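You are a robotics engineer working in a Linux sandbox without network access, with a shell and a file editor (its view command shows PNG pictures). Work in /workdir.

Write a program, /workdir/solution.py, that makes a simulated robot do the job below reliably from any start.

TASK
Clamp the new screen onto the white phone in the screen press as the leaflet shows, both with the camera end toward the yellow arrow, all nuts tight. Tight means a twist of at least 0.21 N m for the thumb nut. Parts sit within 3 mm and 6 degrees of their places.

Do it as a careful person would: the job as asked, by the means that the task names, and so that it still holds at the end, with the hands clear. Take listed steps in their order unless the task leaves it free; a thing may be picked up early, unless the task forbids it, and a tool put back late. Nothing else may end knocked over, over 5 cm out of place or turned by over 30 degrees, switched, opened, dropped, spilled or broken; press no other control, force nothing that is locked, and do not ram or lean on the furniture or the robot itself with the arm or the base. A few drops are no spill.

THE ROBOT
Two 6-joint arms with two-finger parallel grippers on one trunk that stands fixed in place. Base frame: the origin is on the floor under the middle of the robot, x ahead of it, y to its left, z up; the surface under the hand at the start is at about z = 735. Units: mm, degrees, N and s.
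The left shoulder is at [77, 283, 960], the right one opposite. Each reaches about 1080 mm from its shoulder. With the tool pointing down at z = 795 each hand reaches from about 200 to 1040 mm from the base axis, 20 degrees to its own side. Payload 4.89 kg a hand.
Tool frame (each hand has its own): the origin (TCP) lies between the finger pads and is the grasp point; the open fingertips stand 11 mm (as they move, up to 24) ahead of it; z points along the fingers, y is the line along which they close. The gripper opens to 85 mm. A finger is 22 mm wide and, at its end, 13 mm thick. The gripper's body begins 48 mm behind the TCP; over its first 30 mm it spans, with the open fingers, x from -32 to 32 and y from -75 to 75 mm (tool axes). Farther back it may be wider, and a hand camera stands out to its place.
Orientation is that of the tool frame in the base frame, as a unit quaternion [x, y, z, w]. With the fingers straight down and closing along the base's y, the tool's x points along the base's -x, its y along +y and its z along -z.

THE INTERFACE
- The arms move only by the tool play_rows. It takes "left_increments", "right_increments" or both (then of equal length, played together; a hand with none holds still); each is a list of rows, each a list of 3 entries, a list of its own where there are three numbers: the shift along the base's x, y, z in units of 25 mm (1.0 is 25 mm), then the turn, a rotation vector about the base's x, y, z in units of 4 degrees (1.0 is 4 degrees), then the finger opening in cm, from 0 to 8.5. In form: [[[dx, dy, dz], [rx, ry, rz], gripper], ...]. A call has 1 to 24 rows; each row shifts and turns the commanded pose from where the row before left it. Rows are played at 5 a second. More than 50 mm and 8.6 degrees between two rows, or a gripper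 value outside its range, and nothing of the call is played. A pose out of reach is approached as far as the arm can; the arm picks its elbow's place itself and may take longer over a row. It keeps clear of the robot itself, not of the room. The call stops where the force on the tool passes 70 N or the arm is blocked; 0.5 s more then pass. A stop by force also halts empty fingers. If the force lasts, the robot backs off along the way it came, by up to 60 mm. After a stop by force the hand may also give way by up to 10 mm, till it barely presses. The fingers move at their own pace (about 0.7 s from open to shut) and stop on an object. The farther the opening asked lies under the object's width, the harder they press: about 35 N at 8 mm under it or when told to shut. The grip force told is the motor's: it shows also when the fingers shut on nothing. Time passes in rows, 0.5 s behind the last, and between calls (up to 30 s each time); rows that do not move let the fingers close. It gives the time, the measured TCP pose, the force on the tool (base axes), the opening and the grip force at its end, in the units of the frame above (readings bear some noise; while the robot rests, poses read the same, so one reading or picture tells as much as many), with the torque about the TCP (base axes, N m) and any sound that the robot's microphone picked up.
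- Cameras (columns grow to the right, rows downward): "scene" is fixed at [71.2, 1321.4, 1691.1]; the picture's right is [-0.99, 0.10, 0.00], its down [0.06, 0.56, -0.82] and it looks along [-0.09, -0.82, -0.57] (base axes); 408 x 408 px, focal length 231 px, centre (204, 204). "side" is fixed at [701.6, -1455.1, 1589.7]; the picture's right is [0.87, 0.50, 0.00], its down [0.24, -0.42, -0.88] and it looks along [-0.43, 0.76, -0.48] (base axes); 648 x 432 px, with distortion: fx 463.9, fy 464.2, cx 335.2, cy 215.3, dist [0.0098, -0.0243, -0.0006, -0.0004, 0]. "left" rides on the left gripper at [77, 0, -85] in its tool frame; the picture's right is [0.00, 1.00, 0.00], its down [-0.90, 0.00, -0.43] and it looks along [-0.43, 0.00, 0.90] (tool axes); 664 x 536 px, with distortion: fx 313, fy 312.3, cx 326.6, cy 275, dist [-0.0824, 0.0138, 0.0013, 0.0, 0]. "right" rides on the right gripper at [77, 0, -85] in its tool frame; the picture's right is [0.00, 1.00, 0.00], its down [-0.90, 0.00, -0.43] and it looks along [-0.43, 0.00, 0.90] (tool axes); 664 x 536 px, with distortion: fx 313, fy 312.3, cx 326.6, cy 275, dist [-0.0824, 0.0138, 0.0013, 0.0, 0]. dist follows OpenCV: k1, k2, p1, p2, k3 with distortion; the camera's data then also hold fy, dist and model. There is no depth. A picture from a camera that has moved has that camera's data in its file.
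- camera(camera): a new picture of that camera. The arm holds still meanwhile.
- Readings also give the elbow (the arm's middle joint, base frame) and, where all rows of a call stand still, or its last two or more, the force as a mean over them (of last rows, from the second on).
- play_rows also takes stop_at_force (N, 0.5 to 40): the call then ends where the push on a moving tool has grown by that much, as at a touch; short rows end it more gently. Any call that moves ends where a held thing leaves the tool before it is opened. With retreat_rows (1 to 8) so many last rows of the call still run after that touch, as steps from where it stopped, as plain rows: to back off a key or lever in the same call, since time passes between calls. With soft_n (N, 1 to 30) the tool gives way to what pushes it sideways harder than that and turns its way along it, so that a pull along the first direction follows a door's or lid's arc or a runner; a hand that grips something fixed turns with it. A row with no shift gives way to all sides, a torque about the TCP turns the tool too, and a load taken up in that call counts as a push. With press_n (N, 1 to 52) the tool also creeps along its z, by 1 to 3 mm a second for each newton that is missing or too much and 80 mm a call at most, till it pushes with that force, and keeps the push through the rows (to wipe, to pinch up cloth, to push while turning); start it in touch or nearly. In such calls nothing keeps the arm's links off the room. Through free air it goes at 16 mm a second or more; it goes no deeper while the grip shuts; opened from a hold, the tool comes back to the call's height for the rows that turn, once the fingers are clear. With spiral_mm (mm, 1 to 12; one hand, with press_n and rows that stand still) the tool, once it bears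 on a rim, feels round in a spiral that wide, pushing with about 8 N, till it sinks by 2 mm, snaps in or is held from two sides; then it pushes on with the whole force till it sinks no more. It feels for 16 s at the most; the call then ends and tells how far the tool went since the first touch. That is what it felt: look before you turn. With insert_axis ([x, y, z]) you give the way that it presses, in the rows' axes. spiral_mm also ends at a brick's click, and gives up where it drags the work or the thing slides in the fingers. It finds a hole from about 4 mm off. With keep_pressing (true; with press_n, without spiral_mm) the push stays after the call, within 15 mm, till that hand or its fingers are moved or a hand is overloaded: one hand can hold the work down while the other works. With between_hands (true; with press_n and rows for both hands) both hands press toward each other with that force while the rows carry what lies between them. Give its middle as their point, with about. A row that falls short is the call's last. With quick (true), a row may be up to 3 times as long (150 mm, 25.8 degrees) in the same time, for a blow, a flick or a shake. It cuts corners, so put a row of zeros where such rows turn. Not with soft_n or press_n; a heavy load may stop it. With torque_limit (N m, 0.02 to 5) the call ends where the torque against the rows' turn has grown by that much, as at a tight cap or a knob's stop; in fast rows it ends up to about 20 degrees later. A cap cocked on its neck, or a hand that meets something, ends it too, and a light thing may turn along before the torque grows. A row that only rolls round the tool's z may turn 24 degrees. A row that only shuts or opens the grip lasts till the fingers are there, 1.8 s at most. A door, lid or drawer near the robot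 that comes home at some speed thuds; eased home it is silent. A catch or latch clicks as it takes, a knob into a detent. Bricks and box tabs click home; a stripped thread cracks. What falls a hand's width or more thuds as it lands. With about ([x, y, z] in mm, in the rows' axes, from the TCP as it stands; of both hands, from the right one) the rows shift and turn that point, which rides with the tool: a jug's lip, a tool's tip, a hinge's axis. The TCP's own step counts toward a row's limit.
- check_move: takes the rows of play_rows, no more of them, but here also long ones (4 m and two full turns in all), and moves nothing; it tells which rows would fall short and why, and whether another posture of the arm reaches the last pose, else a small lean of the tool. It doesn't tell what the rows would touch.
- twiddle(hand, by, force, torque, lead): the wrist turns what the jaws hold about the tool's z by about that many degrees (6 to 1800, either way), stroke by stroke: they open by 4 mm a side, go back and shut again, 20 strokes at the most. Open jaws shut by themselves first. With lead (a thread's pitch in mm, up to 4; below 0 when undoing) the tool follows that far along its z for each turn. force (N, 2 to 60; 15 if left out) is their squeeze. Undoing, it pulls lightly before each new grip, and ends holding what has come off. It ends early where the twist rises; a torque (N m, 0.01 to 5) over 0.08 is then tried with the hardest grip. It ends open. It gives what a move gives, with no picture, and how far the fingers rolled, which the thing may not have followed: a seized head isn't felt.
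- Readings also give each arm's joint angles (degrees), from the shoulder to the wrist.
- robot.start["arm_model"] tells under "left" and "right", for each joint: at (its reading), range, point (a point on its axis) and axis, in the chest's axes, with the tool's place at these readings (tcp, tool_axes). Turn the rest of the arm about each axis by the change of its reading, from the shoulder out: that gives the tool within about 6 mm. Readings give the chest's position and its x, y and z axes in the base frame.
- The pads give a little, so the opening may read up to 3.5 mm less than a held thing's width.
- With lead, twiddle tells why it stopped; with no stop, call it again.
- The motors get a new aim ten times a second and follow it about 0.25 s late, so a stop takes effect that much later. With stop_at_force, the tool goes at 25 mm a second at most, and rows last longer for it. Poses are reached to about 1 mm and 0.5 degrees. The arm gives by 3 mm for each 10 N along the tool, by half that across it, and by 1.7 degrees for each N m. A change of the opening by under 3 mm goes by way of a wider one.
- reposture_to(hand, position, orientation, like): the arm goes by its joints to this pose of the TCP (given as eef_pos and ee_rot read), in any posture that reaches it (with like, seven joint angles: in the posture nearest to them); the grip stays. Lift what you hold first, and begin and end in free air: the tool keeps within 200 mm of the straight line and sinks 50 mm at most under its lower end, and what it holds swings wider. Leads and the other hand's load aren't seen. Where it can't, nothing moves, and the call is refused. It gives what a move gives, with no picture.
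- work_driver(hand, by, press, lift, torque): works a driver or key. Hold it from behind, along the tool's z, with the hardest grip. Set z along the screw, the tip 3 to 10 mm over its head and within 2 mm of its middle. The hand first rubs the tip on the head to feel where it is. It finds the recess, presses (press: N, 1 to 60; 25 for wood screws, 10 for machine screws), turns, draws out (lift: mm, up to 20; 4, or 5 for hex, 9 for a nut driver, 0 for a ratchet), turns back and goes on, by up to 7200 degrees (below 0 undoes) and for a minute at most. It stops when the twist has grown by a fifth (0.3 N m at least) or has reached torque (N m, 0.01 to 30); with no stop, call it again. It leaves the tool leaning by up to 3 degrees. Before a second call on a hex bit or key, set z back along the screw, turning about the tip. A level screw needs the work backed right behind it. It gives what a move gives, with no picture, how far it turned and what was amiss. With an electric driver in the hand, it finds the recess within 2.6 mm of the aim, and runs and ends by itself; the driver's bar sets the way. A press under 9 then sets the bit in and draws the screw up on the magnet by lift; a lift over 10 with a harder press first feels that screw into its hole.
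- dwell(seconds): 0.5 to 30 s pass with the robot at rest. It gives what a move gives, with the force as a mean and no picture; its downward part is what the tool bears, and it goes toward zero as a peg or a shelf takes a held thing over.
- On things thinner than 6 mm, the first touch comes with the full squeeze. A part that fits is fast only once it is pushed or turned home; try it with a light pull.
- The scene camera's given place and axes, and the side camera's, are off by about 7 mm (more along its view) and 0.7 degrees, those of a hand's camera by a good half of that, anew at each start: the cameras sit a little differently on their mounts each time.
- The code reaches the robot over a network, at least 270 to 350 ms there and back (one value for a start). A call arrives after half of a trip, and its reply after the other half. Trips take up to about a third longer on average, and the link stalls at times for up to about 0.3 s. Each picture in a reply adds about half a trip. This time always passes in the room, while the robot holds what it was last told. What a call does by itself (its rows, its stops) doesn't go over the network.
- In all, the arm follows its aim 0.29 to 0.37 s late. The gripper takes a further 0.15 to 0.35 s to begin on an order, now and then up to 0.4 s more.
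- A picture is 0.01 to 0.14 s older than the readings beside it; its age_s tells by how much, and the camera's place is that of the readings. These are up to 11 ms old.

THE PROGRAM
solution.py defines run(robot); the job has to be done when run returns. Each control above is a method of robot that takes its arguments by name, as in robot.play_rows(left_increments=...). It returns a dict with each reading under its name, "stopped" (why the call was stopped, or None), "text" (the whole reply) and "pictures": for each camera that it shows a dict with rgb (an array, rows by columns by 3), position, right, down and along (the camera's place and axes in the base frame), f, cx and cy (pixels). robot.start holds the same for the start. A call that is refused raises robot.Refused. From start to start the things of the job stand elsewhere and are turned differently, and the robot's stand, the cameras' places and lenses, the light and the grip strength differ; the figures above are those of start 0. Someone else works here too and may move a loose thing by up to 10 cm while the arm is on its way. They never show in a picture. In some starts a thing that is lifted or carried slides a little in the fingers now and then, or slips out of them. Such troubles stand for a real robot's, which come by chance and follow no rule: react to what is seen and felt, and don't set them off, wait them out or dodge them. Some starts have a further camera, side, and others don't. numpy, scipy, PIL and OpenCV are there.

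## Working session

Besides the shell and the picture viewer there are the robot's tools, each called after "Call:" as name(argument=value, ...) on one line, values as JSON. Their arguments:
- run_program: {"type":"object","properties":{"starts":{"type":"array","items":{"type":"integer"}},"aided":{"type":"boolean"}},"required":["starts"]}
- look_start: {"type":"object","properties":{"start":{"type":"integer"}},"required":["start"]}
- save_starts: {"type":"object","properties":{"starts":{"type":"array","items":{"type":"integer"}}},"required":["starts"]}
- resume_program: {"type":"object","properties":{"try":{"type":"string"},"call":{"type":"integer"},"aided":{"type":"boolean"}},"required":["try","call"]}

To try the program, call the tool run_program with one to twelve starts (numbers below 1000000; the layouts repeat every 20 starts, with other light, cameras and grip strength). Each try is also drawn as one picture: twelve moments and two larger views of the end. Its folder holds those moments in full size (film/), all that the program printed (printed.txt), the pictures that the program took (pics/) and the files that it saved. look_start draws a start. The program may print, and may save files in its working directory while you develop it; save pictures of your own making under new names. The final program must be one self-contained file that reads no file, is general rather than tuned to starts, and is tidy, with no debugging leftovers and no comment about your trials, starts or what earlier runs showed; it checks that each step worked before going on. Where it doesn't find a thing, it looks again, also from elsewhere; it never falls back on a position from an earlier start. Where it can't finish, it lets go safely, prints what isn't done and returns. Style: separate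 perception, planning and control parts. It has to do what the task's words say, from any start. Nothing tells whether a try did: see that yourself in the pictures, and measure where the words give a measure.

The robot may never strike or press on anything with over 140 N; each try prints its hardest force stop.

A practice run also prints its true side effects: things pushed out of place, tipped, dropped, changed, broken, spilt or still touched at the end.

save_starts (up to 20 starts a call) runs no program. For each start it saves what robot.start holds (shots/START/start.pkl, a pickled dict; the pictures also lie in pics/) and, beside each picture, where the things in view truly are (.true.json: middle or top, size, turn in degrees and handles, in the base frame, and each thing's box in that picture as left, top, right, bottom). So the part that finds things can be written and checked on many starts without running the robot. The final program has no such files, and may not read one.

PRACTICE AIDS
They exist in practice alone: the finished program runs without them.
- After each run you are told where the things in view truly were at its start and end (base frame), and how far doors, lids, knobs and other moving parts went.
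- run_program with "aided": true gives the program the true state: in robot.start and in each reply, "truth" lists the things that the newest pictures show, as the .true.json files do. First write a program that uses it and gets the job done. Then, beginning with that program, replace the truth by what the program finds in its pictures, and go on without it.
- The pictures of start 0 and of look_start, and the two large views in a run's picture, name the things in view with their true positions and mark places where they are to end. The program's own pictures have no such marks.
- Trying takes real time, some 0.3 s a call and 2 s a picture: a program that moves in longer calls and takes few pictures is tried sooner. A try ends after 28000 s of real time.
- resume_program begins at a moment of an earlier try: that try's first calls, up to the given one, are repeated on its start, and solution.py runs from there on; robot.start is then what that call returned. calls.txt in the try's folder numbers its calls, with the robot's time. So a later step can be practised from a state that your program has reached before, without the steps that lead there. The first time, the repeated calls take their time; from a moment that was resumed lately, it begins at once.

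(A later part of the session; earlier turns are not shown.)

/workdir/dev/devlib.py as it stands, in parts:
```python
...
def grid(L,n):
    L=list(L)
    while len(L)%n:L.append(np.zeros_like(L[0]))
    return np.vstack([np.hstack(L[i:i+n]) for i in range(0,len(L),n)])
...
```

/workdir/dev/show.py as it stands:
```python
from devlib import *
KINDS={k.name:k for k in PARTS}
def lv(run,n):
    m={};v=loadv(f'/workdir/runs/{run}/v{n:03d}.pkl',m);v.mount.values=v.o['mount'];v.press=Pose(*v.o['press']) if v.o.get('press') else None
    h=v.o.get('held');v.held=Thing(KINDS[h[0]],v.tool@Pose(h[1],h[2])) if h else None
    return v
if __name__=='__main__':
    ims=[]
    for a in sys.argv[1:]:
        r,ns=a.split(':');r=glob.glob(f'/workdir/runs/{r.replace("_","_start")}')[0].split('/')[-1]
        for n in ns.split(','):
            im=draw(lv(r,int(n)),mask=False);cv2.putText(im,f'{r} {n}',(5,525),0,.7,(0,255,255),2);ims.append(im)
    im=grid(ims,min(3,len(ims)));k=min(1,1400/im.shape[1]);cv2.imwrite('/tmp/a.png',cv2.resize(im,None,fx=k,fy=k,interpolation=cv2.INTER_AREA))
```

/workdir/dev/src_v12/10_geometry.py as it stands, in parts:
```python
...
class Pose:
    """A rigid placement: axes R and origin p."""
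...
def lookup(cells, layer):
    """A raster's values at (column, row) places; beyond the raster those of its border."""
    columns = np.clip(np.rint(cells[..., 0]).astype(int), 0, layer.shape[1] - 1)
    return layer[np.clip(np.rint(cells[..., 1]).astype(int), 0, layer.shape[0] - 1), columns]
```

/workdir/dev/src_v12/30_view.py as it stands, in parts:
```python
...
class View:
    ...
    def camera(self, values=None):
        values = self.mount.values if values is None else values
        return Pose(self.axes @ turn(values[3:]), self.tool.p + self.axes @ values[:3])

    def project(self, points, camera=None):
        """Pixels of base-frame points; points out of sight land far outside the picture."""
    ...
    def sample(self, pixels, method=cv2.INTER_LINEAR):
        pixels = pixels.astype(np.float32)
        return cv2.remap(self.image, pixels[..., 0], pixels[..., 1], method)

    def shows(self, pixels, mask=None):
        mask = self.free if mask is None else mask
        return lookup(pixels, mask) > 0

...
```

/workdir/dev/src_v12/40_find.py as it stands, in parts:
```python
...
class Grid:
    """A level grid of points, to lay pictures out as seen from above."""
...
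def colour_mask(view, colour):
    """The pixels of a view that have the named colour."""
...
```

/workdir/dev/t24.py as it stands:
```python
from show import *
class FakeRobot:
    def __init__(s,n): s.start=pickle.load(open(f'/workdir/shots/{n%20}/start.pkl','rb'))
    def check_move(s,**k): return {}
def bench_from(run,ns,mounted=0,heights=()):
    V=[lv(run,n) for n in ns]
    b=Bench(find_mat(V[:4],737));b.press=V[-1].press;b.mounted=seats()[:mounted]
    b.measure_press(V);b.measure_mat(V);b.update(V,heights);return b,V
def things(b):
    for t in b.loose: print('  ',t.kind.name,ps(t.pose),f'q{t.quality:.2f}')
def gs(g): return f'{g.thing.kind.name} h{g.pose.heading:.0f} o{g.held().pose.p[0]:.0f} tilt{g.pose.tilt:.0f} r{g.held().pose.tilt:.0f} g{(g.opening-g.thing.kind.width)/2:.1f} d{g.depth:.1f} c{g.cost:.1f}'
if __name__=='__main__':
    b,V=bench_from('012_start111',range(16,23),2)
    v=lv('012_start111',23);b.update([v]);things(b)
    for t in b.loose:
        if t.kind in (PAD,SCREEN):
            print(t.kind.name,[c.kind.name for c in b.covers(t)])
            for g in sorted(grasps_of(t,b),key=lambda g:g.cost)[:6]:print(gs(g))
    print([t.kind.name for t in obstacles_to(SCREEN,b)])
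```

```bash
cd /workdir/dev; python show.py 012_106:17,19,21,22,23,24; grep -n "SETBACK\|survey\|grasp" -A1 ../runs/012_start106/log.txt | cut -c1-900 | head -60
```

```text
2:  survey right pic7 press (368.8,-75.2,751.0) y2.8 t0.0 mount [ 0.46  0.79 -4.98  0.27 -0.05 -0.25] unexpl 2121
3-      yellow (417.5,-224.5,745.5) y2.0 t3.9 q0.99; pressu (556.1,-266.5,751.4) y80.6 t7.3 q0.99; screen (328.2,92.9,747.1) y30.2 t0.4 q0.98; thumb  (314.9,-220.1,751.0) y-7.3 t1.5 q0.97; thumb  (259.2,-271.3,751.0) y2.3 t1.4 q0.94; phone (540.3,-105.0,750.5) y-5.1 t0.3 q0.94; buffer (231.1,65.0,749.0) y0.1 t0.9 q0.94; red be (497.8,98.6,746.7) y169.9 t5.9 q0.93; thumb  (339.2,-339.4,751.0) y-7.8 t2.0 q0.92; buffer (228.0,-17.3,749.0) y0.1 t1.2 q0.92; thumb  (493.1,10.6,751.0) y1.4 t1.9 q0.89; buffer (552.7,0.7,749.1) y0.0 t2.3 q0.85; buffer (600.5,-167.9,748.3) y0.1 t7.1 q0.84
--
6:  grasp red bed (497.2,98.7,746.7) y169.8 t5.9 q0.89 h-10 held[ 4.    0.   14.96] tilt6 open70 depth4.5 cost1.4
7-    settle n=0 [-0.23  0.16  1.24]
--
17:  grasp phone (540.2,-105.1,750.4) y-5.0 t0.2 q1.00 h-5 held[ 0.    0.   13.96] tilt0 open70 depth5.5 cost0.8
18-  [down dz=[-0.64 -0.36 -0.3 ]] #49 t=98.6 (540.8,-105.5,764.7) y174.8 t0.4 F[-0.3 -0.4  0.9] w=70.0 g=0.0  
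--
27:  grasp screen (328.1,93.0,747.1) y30.2 t0.4 q1.00 h30 held[ 0.    0.   15.96] tilt0 open70 depth3.5 cost5.4
28-  [  touch4 left 2.8] #70 t=137.1 (328.6,92.6,761.3) y-149.8 t0.4 F[-0.1  0.4 -0.1] w=70.3 g=0.1 stopped in row 8 (right hand): the force on the tool changed 
--
31:!! SETBACK #75 pic16 q[0.28, 0.25, 0.31, 0.19] the screen slipped out of the fingers
32-  [TAKE STOCK] #75 t=145.8 (345.7,19.9,846.9) y-161.7 t0.6 F[ 0.5  0.5 -0.7] w=46.9 g=0.0 stopped in row 7 (right hand): the held thing left the tool; the commanded pose is now the measured one 
33:  survey right pic23 press (368.8,-75.2,751.0) y2.8 t0.0 mount [ 0.46  0.79 -4.98  0.27 -0.05 -0.25] unexpl 1559
34-      screen (348.5,41.3,743.7) y11.3 t10.4 q1.00; pressu (556.2,-266.5,751.4) y80.8 t7.4 q1.00; yellow (417.5,-224.6,745.4) y2.0 t3.9 q0.98; thumb  (259.1,-271.6,751.0) y2.4 t1.6 q0.94; buffer (231.1,65.0,749.0) y0.1 t0.9 q0.91; cross  (291.9,119.9,745.0) y0.1 t1.4 q0.91; thumb  (339.0,-339.3,751.0) y-7.8 t2.0 q0.91; buffer (228.0,-17.3,749.0) y0.1 t1.2 q0.91; thumb  (315.0,-219.7,751.0) y-7.3 t1.5 q0.90; thumb  (493.0,10.5,751.0) y1.6 t1.9 q0.88; buffer (600.3,-167.9,748.2) y0.1 t7.1 q0.84; buffer (552.7,0.7,749.1) y0.0 t2.3 q0.81
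--
37:  grasp screen (348.4,41.3,743.8) y11.3 t10.4 q1.00 h11 held[-0.   -0.18 13.01] tilt0 open70 depth1.2 cost11.5
38-  [  touch4 left 8.7] #104 t=205.7 (348.1,42.1,760.9) y-168.4 t0.2 F[ 0.6 -0.4  2.3] w=70.5 g=0.1 stopped in row 4 (right hand): the force on the tool changed 
39:!! SETBACK #104 pic24 q[0.24, 0.22, 0.19, 0.3] the fingers did not get down beside the screen
40-  [TAKE STOCK] #104 t=205.7 (348.1,42.1,760.9) y-168.4 t0.2 F[ 0.6 -0.4  2.3] w=70.5 g=0.1 stopped in row 4 (right hand): the force on the tool changed 
41:  survey right pic31 press (368.8,-75.1,751.0) y2.8 t0.0 mount [ 0.46  0.79 -4.98  0.27 -0.05 -0.25] unexpl 1649
42-      pressu (556.4,-266.6,751.4) y80.6 t7.4 q1.00; screen (348.8,41.1,743.8) y10.9 t10.4 q1.00; yellow (417.6,-224.5,745.4) y2.0 t3.9 q0.99; cross  (292.0,119.5,745.0) y0.2 t1.4 q0.94; buffer (231.0,65.1,749.0) y0.1 t0.9 q0.93; buffer (228.0,-17.2,749.0) y0.1 t1.3 q0.92; thumb  (493.0,10.6,751.0) y1.8 t1.9 q0.91; thumb  (315.1,-219.8,751.0) y-7.4 t1.5 q0.89; thumb  (259.5,-270.8,751.0) y2.5 t1.6 q0.89; thumb  (339.3,-339.0,751.0) y-7.8 t2.0 q0.86; buffer (600.4,-167.8,748.2) y0.1 t7.1 q0.85; buffer (552.7,0.9,749.0) y0.0 t2.3 q0.83
--
45:!! SETBACK #129 pic32 q[0.19, 0.24, 0.18, 0.2] it is not to be found within reach
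46-  [TAKE STOCK] #129 t=256.9 (360.1,42.9,858.9) y-169.0 t0.2 F[ 0.1 -0.4 -0.4] w=70.4 g=0.0  
47:  survey right pic39 press (368.8,-75.1,751.0) y2.8 t0.0 mount [ 0.46  0.79 -4.98  0.27 -0.05 -0.25] unexpl 1687
48-      screen (348.7,41.0,743.8) y10.9 t10.3 q1.00; yellow (417.5,-224.5,745.3) y2.0 t3.9 q0.99; pressu (556.1,-266.5,751.4) y80.6 t7.4 q0.99; cross  (292.1,119.5,745.0) y0.2 t1.4 q0.95; thumb  (314.9,-219.6,751.0) y-7.3 t1.5 q0.93; thumb  (493.0,10.6,751.0) y2.0 t1.9 q0.91; buffer (228.0,-17.3,749.0) y0.1 t1.3 q0.89; buffer (231.1,65.1,749.0) y0.1 t0.9 q0.89; thumb  (339.2,-339.0,751.0) y-7.8 t2.0 q0.88; thumb  (259.5,-270.4,751.0) y2.5 t1.6 q0.88; buffer (600.5,-167.9,748.2) y0.1 t7.1 q0.83; buffer (552.6,0.8,749.0) y0.0 t2.3 q0.82
--
51:!! SETBACK #154 pic40 q[0.21, 0.21, 0.19, 0.19] it is not to be found within reach
52-  [TAKE STOCK] #154 t=329.3 (355.7,43.2,859.4) y-168.7 t0.0 F[-0.5  1.1 -0.4] w=70.5 g=0.0  
53:  survey right pic47 press (368.8,-75.2,751.0) y2.8 t0.0 mount [ 0.46  0.79 -4.98  0.27 -0.05 -0.25] unexpl 1606
54-      pressu (556.1,-266.4,751.4) y80.7 t7.4 q1.00; screen (348.7,41.0,743.8) y10.9 t10.3 q1.00; yellow (417.5,-224.6,745.3) y2.1 t3.8 q0.99; thumb  (315.0,-219.7,751.0) y-7.4 t1.5 q0.93; thumb  (259.7,-270.9,751.0) y2.4 t1.6 q0.93; cross  (292.1,119.4,745.0) y0.2 t1.4 q0.92; thumb  (339.4,-339.1,751.0) y-7.8 t2.0 q0.92; buffer (231.1,65.0,749.0) y0.1 t0.9 q0.90; buffer (228.0,-17.3,749.0) y0.1 t1.3 q0.90; thumb  (493.0,10.6,751.0) y2.4 t1.9 q0.89; buffer (600.3,-167.9,748.2) y0.1 t7.1 q0.83; buffer (552.7,0.7,749.0) y0.0 t2.3 q0.80
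--
57:!! SETBACK #179 pic48 q[0.24, 0.24, 0.15, 0.36] it is not to be found within reach
58-  [TAKE STOCK] #179 t=397.9 (356.7,41.9,858.2) y-168.9 t0.3 F[ 0.6  0.  -0.3] w=70.3 g=0.1  
59:  survey right pic55 press (368.7,-75.0,751.0) y2.8 t0.0 mount [ 0.46  0.79 -4.98  0.27 -0.05 -0.25] unexpl 1638
60-      pressu (556.4,-266.6,751.4) y80.6 t7.4 q1.00; screen (348.6,41.0,743.9) y10.9 t10.3 q0.99; yellow (417.6,-224.4,745.3) y2.0 t3.9 q0.99; thumb  (259.4,-270.7,751.0) y2.4 t1.6 q0.94; cross  (292.0,119.5,745.0) y0.2 t1.4 q0.93; buffer (227.9,-17.3,749.0) y0.1 t1.3 q0.92; thumb  (493.0,10.7,751.0) y2.7 t1.9 q0.92; thumb  (314.9,-219.8,751.0) y-7.4 t1.5 q0.91; buffer (231.0,65.1,749.0) y0.1 t0.9 q0.90; thumb  (339.3,-339.0,751.0) y-7.8 t2.0 q0.90; buffer (552.7,0.9,749.0) y0.0 t2.3 q0.82; buffer (600.5,-167.9,748.2) y0.1 t7.1 q0.81
--
63:!! SETBACK #204 pic56 q[0.19, 0.18, 0.21, 0.14] it is not to be found within reach
64-  [TAKE STOCK] #204 t=464.9 (355.9,42.1,859.2) y-169.2 t0.3 F[-0.3 -0.8 -0.2] w=70.3 g=0.0  
65:  survey right pic63 press (368.8,-75.1,751.0) y2.8 t0.0 mount [ 0.46  0.79 -4.98  0.27 -0.05 -0.25] unexpl 1651
66-      screen (348.7,40.9,743.9) y10.9 t10.3 q1.00; pressu (556.2,-266.5,751.4) y80.6 t7.4 q1.00; yellow (417.6,-224.6,745.3) y2.0 t3.9 q1.00; cross  (292.1,119.5,745.0) y0.2 t1.4 q0.95; thumb  (493.0,10.6,751.0) y3.1 t1.9 q0.93; buffer (231.2,65.1,749.0) y0.1 t0.9 q0.93; buffer (228.0,-17.3,749.0) y0.1 t1.3 q0.92; thumb  (339.4,-339.2,751.0) y-7.8 t2.0 q0.91; thumb  (315.0,-219.6,751.0) y-7.4 t1.5 q0.90; thumb  (259.6,-270.5,751.0) y2.4 t1.6 q0.87; buffer (600.5,-168.0,748.2) y0.1 t7.1 q0.84; buffer (552.6,0.8,749.0) y0.0 t2.3 q0.84
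--
69:!! SETBACK #229 pic64 q[0.26, 0.24, 0.11, 0.22] it is not to be found within reach
70:!! SETBACK #229 pic64 q[0.26, 0.24, 0.11, 0.22] no success with the screen in 7 attempts
71-END 232 64 557.7
```

View /tmp/a.png

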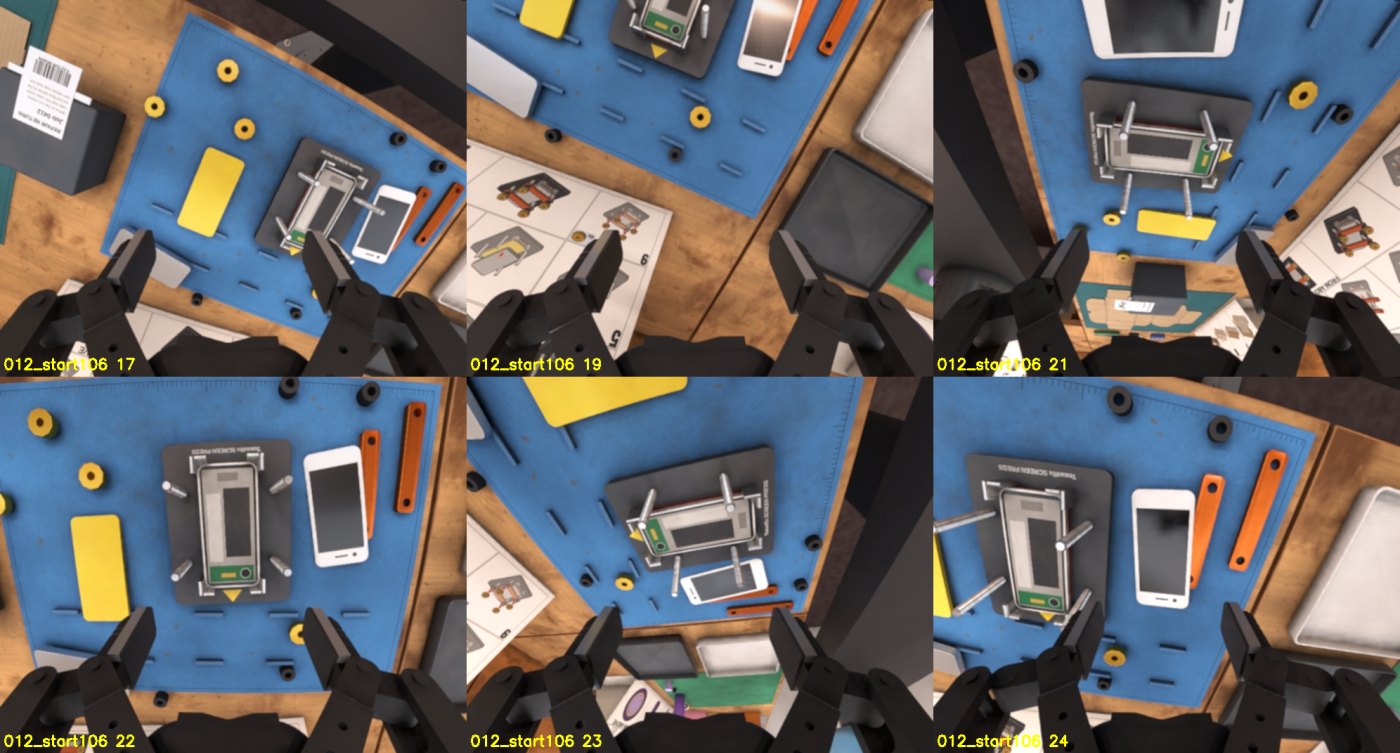

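```bash
cd /workdir/dev; cat > t29.py <<'E'
from t24 import *
ims=[]
for run,ns,pts in (('013_start3',range(23,30),[(372,-137,13),(375,-185,12),(467,-215,9.5),(406,-126,5)]),('013_start5',range(23,30),[(461,-181,9.5)])):
    try: b,V=bench_from(run,ns)
    except Exception as e: print(e); ns=range(22,29); b,V=bench_from(run,ns)
    things(b)
    n,lab,st,ce=cv2.connectedComponentsWithStats(b.unexplained.astype(np.uint8))
    for k in range(1,n): print('blob',st[k,4]*2.25,b.grid.points[lab==k].mean(0))
    for x,y,h in pts:
        row=[]
        for z in (3,h,h+6):
            g=Grid(Pose(p=(x,y,b.level+z)),(60,60),0.75)
            S=[];B=[]
            for v in V:
                px=v.project(g.points);s=v.shows(px);S.append(s);B.append(s&lookup(px,colour_mask(v,'blue')))
            blue=np.sum(B,0);im=np.clip(255-blue*110,0,255).astype(np.uint8)
            row.append(cv2.cvtColor(cv2.resize(im,(240,240),interpolation=cv2.INTER_NEAREST),cv2.COLOR_GRAY2BGR))
        print(x,y,[round(float(s.mean()),1) for s in S])
        g=Grid(Pose(p=(x,y,b.level+h)),(60,60),0.25)
        best=sorted([v for v in V if v.shows(v.project(g.points)).mean()>.8],key=lambda v:np.linalg.norm((v.camera().p-g.frame.p)[:2]))
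        for v in (best+best)[:3]: row.append(cv2.resize(v.sample(v.project(g.points))[:,:,::-1].clip(0,255).astype(np.uint8),(240,240)))
        ims+=row
cv2.imwrite('/tmp/a.png',grid(ims,6))
E
ls ../runs/013_start3/v*.pkl | wc -l;ls ../runs/013_start5/v*.pkl | wc -l; python t29.py
```

```text
29
29
   thumb nut (430.2,-142.8,750.7) yaw 13.8 tilt 1.0 q1.00
   cross bar (322.9,242.7,744.7) yaw 135.1 tilt 0.4 q0.99
   yellow pad (589.0,-77.7,748.5) yaw 12.1 tilt 0.3 q0.99
   screen (555.1,0.2,745.5) yaw -0.0 tilt 0.3 q0.99
   red bed (469.1,204.4,746.1) yaw 65.1 tilt 4.0 q0.99
   phone (607.3,87.3,748.2) yaw -179.7 tilt 6.7 q0.97
   buffer (435.7,-110.5,748.7) yaw 0.1 tilt 0.3 q0.96
   buffer (311.9,113.8,748.9) yaw 0.1 tilt 0.7 q0.95
   buffer (356.5,-183.8,748.7) yaw 0.1 tilt 0.4 q0.95
   pressure plate (617.5,-241.3,748.7) yaw 93.7 tilt 6.5 q0.91
   cross bar (375.2,163.1,744.7) yaw -0.0 tilt 0.5 q0.83
   thumb nut (406.4,-126.0,750.7) yaw -2.6 tilt 18.5 q0.71
blob 150.75 [ 467.4  -216.53  741.65]
blob 477.0 [ 378.21 -187.46  741.65]
blob 299.25 [ 371.55 -138.1   741.65]
372 -137 [1.0, 1.0, 0.0, 0.0, 0.4, 1.0, 0.0]
375 -185 [1.0, 0.6, 0.0, 0.0, 0.4, 1.0, 0.0]
467 -215 [1.0, 0.0, 0.0, 0.9, 0.6, 1.0, 0.0]
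406 -126 [1.0, 1.0, 0.0, 0.7, 1.0, 1.0, 0.2]
   phone (553.9,44.1,750.4) yaw -8.1 tilt 0.5 q1.00
   pressure plate (637.7,-252.7,747.2) yaw 106.2 tilt 0.1 q1.00
   thumb nut (357.7,-217.6,751.2) yaw -11.3 tilt 0.7 q1.00
   thumb nut (508.4,-114.8,751.6) yaw -7.0 tilt 6.1 q1.00
   cross bar (348.4,200.5,745.0) yaw 50.1 tilt 2.8 q1.00
   red bed (555.3,129.8,749.2) yaw 179.9 tilt 0.1 q1.00
   yellow pad (601.1,-73.1,750.9) yaw 2.6 tilt 0.2 q0.99
   thumb nut (471.8,-202.7,751.2) yaw 3.2 tilt 0.7 q0.99
   thumb nut (403.1,77.3,759.0) yaw 1.0 tilt 0.7 q0.99
   buffer (387.0,149.2,749.3) yaw 0.6 tilt 0.2 q0.95
   buffer (395.9,-218.6,749.2) yaw 0.5 tilt 0.3 q0.95
   buffer (394.5,-168.8,749.2) yaw 0.6 tilt 0.1 q0.94
blob 166.5 [ 461.59 -181.41  742.23]
blob 4140.0 [540.89 -42.78 742.23]
blob 1012.5 [439.69  77.59 742.23]
blob 864.0 [370.56  90.69 742.24]
461 -181 [1.0, 1.0, 0.0, 1.0, 0.2, 1.0, 0.7]
```

View /tmp/a.png

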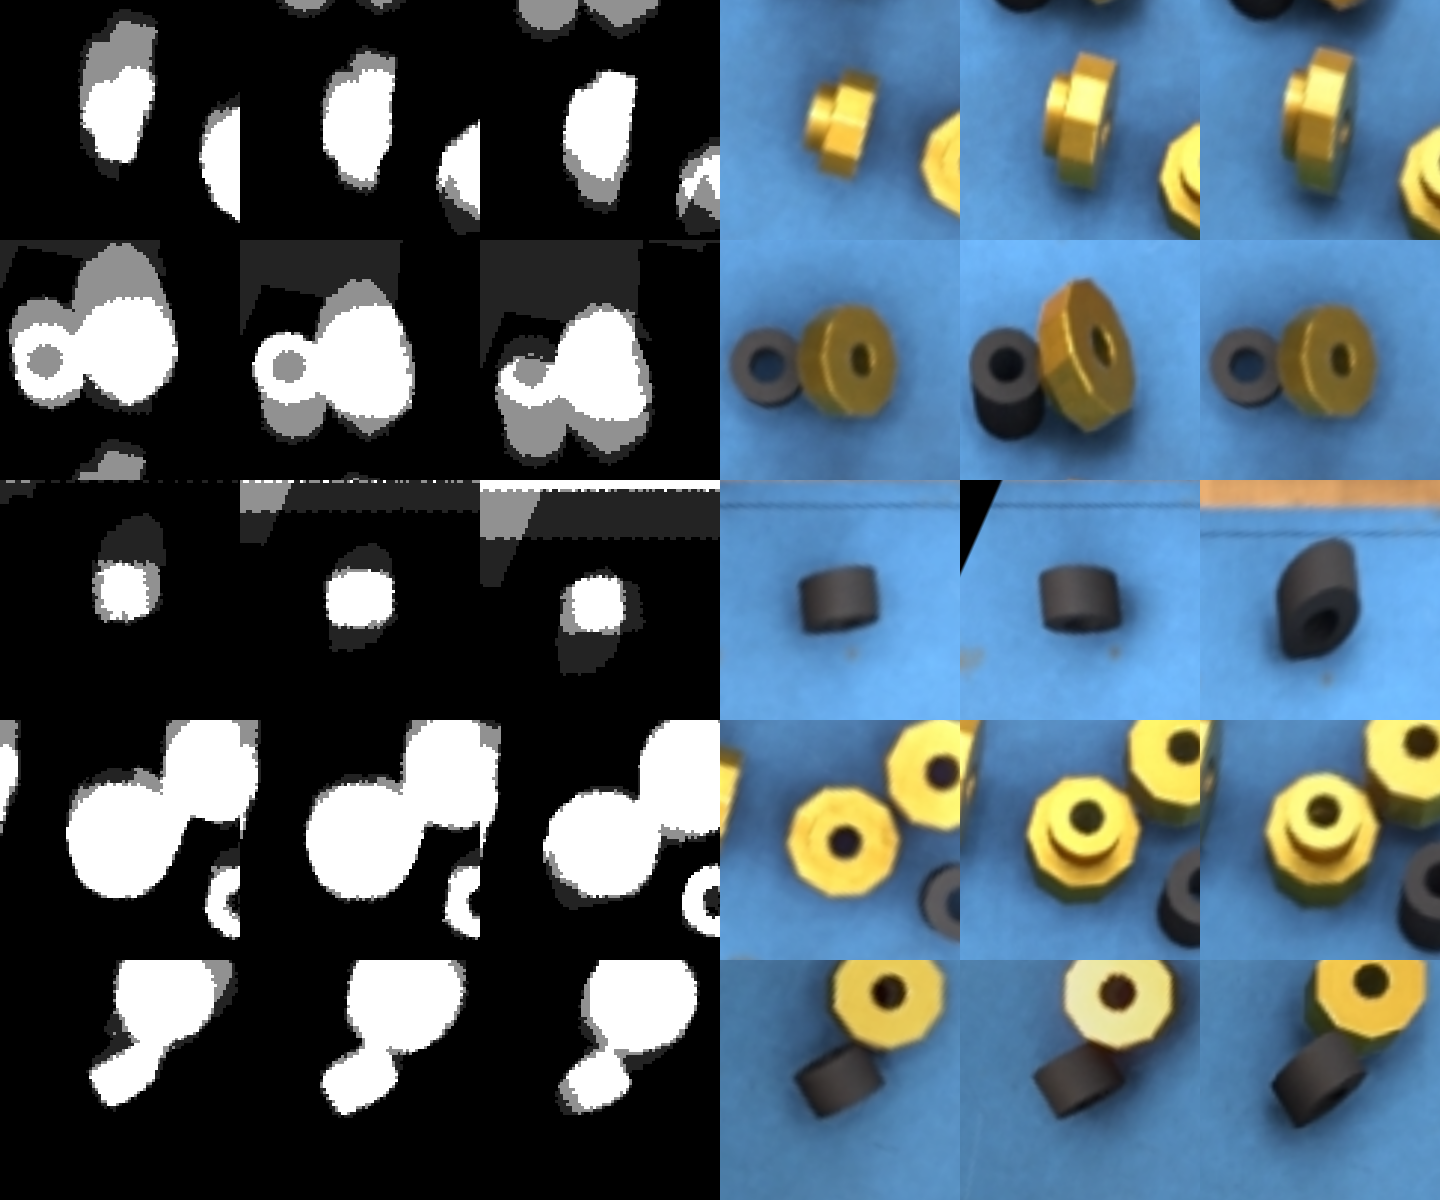

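```bash
cd /workdir/dev; grep -h "twiddle" ../runs/01[0-2]_*/log.txt | sed -E 's/.*g=[0-9.-]+ //; s/\[.fingers.*//' | sort | uniq -c; grep -h "twiddle [0-9]* 0.08" ../runs/01[0-2]_*/log.txt | sed -E 's/.*g=[0-9.-]+ //; s/\[.fingers.*//' | sort | uniq -c; for s in 100 101 102 103 104 105 107 109 110; do awk '/== fit_part screen/,/== fit_part yellow/' ../runs/012_start$s/log.txt | grep "pushed\|aim pic" | cut -c1-130; done; sed -n 1,200p ../runs/012_start108/log.txt | grep -n "check_move\|SETBACK" | head -8 | cut -c1-260
```

```text
     81  
      1 it turns too hard, or the strokes slip, at about 0.23 N m 
      2 it turns too hard, or the strokes slip, at about 0.24 N m 
      1 it turns too hard, or the strokes slip, at about 0.28 N m 
      1 the grip shut on nothing 
     84 the twist at the wrist rose to the torque asked for 
     72  
      1 the twist at the wrist rose to the torque asked for 
  aim pic19 held [-1.02  0.03 15.23] d[0.07 0.03 0.72][-1.48 -0.14 -0.1 ] q[1.0, 0.94] dpress [ 0.46 -0.21  0.  ]
  aim pic20 held [-0.99  0.04 15.25] d[-0.03  0.01 -0.01][0.02 0.04 0.03] q[1.0, 0.83] dpress [-0.11  0.03 -0.  ]
  [pushed [-0.02 -0.57  0.95]] #99 t=192.7 (431.7,13.7,780.6) y-171.6 t0.3 F[-3.4  1.5  5.8] w=57.8 g=43.6  
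  aim pic19 held [ 0.29  0.25 15.46] d[0.11 0.25 0.17][-1.93 -0.18  0.06] q[0.99, 0.94] dpress [-0.03  0.17  0.  ]
  aim pic20 held [ 0.33  0.27 15.48] d[-0.04  0.02 -0.02][-0.01  0.02  0.03] q[0.98, 0.79] dpress [-0.04  0.3  -0.  ]
  [pushed [-0.61 -0.6   0.65]] #108 t=206.7 (419.3,-110.1,780.6) y-179.9 t0.3 F[ 0.4  0.5 -0.1] w=57.9 g=42.8 stopped in row 9 (ri
  aim pic20 held [ 0.62  0.31 15.78] d[0.09 0.31 0.46][ 0.05 -0.13 -0.09] q[0.99, 0.95] dpress [ 0.28 -0.12  0.  ]
  aim pic21 held [ 0.67  0.27 15.76] d[-0.05 -0.03  0.02][-0.13 -0.07  0.07] q[1.0, 0.76] dpress [-0.03  0.25 -0.  ]
  [pushed [-0.48 -0.4   0.39]] #122 t=232.8 (316.9,-23.1,779.9) y-178.2 t0.1 F[-1.3 -0.6  6.9] w=58.2 g=24.4  
  aim pic17 held [-0.2  -0.35 16.02] d[ 0.21 -0.35  0.84][-1.46 -0.33  0.07] q[1.0, 0.9] dpress [ 0.15 -0.28  0.  ]
  aim pic18 held [-0.08 -0.33 15.95] d[-0.12  0.02  0.07][ 0.05  0.09 -0.07] q[1.0, 0.84] dpress [0.1  0.05 0.  ]
  [pushed [-0.18 -0.25  0.2 ]] #91 t=178.6 (382.4,17.8,780.6) y177.3 t0.3 F[-4.1  0.   7.8] w=57.9 g=37.4  
  aim pic17 held [-0.64  0.05 17.46] d[ 0.13 -0.05  0.83][ 0.27 -0.37 -0.17] q[0.99, 0.93] dpress [-0.67  0.26  0.  ]
  aim pic18 held [-0.64  0.05 17.48] d[ 0.    0.   -0.02][-0.05  0.03  0.05] q[1.0, 0.92] dpress [-0.32 -0.28  0.  ]
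  [pushed [0.52 0.15 0.07]] #89 t=164.8 (395.7,-38.2,781.5) y-7.2 t0.0 F[ 0.  -0.8  7.3] w=58.1 g=40.7  
  aim pic33 held [-0.24  0.01 14.73] d[0.14 0.01 1.14][-2.35 -0.33  0.03] q[0.99, 0.94] dpress [0.22 0.33 0.  ]
  aim pic34 held [-0.18  0.04 14.67] d[-0.06  0.02  0.06][-0.04 -0.03 -0.09] q[0.98, 0.84] dpress [ 0.13 -0.06  0.  ]
  [pushed [ 0.64 -0.6   2.91]] #158 t=296.5 (377.6,-50.3,782.3) y179.9 t0.4 F[-1.2  3.1  0.3] w=58.4 g=21.2 stopped in row 3 (righ
  aim pic35 held [-0.04  0.05 13.69] d[-0.13 -0.03  0.98][ 1.29 -4.5  -0.01] q[0.98, 0.79] dpress [-0.15 -0.07  0.  ]
  [pushed [0.04 0.   2.69]] #166 t=310.0 (378.2,-49.8,780.4) y-179.8 t4.5 F[-0.1  0.6  0.2] w=58.4 g=22.5 stopped in row 3 (right 
  aim pic36 held [-0.04  0.04 13.64] d[-0.   -0.01  0.05][-0.05 -0.01 -0.03] q[0.99, 0.79] dpress [-0.1   0.28 -0.  ]
  [pushed [0.13 0.22 2.91]] #173 t=321.8 (378.2,-49.3,780.6) y180.0 t5.0 F[ 0.  -0.4  1.1] w=58.4 g=22.1 stopped in row 3 (right h
  aim pic53 held [ 0.54  0.05 12.59] d[-0.    0.05  0.04][-0.51  0.21 -0.22] q[0.99, 0.92] dpress [ 0.58  0.11 -0.  ]
  aim pic54 held [ 0.55  0.04 12.58] d[-0.02 -0.02  0.01][-0.1  -0.02  0.05] q[0.97, 0.8] dpress [-0.33  0.07  0.  ]
  [pushed [ 0.45 -0.03  0.12]] #300 t=601.3 (377.9,-49.7,778.6) y-179.7 t0.6 F[-1.6 -2.4  4.7] w=58.1 g=21.5  
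  aim pic26 held [ 0.08 -0.06 16.07] d[-0.05 -0.06  0.36][0.34 0.13 0.02] q[0.99, 0.88] dpress [0.14 0.02 0.  ]
  aim pic27 held [ 0.1  -0.03 16.05] d[-0.02  0.03  0.02][ 0.12 -0.02 -0.01] q[0.7, 0.71] dpress [ 0.1  -0.15  0.  ]
  [pushed [-0.43 -0.18  0.33]] #134 t=259.6 (376.8,-0.1,780.3) y180.0 t0.3 F[-1.7  2.   6. ] w=58.0 g=32.6  
  aim pic19 held [ 0.25  0.07 16.2 ] d[-0.03  0.07  0.29][ 0.07 -0.25  0.01] q[0.99, 0.92] dpress [0.1  0.39 0.  ]
  aim pic20 held [ 0.28  0.08 16.18] d[-0.02  0.    0.03][-0.03 -0.02  0.06] q[0.99, 0.8] dpress [-0.07 -0.21 -0.  ]
  [pushed [-0.2  -0.09  0.58]] #101 t=192.0 (377.3,50.0,780.5) y179.9 t0.2 F[-1.   1.4  6.8] w=57.9 g=36.8  
  aim pic34 held [ 8.04  0.01 14.97] d[0.02 0.01 0.56][-1.23 -0.36  0.1 ] q[1.0, 0.88] dpress [-0.06  0.16  0.  ]
  aim pic35 held [ 8.07  0.03 14.91] d[-0.04  0.02  0.06][-0.05 -0.02 -0.11] q[0.98, 0.82] dpress [ 0.12 -0.16  0.  ]
  [pushed [0.07 0.2  0.94]] #164 t=317.9 (420.4,-7.5,780.4) y-179.4 t0.1 F[-0.7 -1.7  6.1] w=58.0 g=30.4  
79:    check_move: left hand would fall short: row 5 (row 5: the arm would meet the robot's body; short by 36.0 mm and 0.0 degrees; no clear posture reaches the last pose from here; it does with the tool turned by [2.0,
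80:    check_move: left hand would fall short: row 5 (row 5: the arm would meet the robot's body; short by 29.0 mm and 0.0 degrees; no clear posture reaches the last pose from here; it does with the tool turned by [2.0,
81:    check_move: left hand would fall short: row 5 (row 5: the arm would meet the robot's body; short by 20.0 mm and 0.0 degrees; no clear posture reaches the last pose from here; it does with the tool turned by [2.0,
82:    check_move: left hand would fall short: row 5 (row 5: the arm would meet the robot's body; short by 9.0 mm and 0.0 degrees; no clear posture reaches the last pose from here; it does with the tool turned by [2.0, 
83:    check_move: left hand would fall short: row 7 (row 7: the arm would meet the robot's body; short by 41.0 mm and 0.0 degrees; no clear posture reaches the last pose from here; it does with the tool turned by [-2.0
86:    check_move: left hand would fall short: row 4 (row 4: the arm would meet the robot's body; short by 39.0 mm and 0.0 degrees; no clear posture reaches the last pose from here; it does with the tool turned by [2.0,
87:    check_move: left hand would fall short: row 4 (row 4: the arm would meet the robot's body; short by 33.0 mm and 0.0 degrees; no clear posture reaches the last pose from here; it does with the tool turned by [2.0,
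88:    check_move: left hand would fall short: row 4 (row 4: the arm would meet the robot's body; short by 23.0 mm and 0.0 degrees; no clear posture reaches the last pose from here; it does with the tool turned by [2.0,
```

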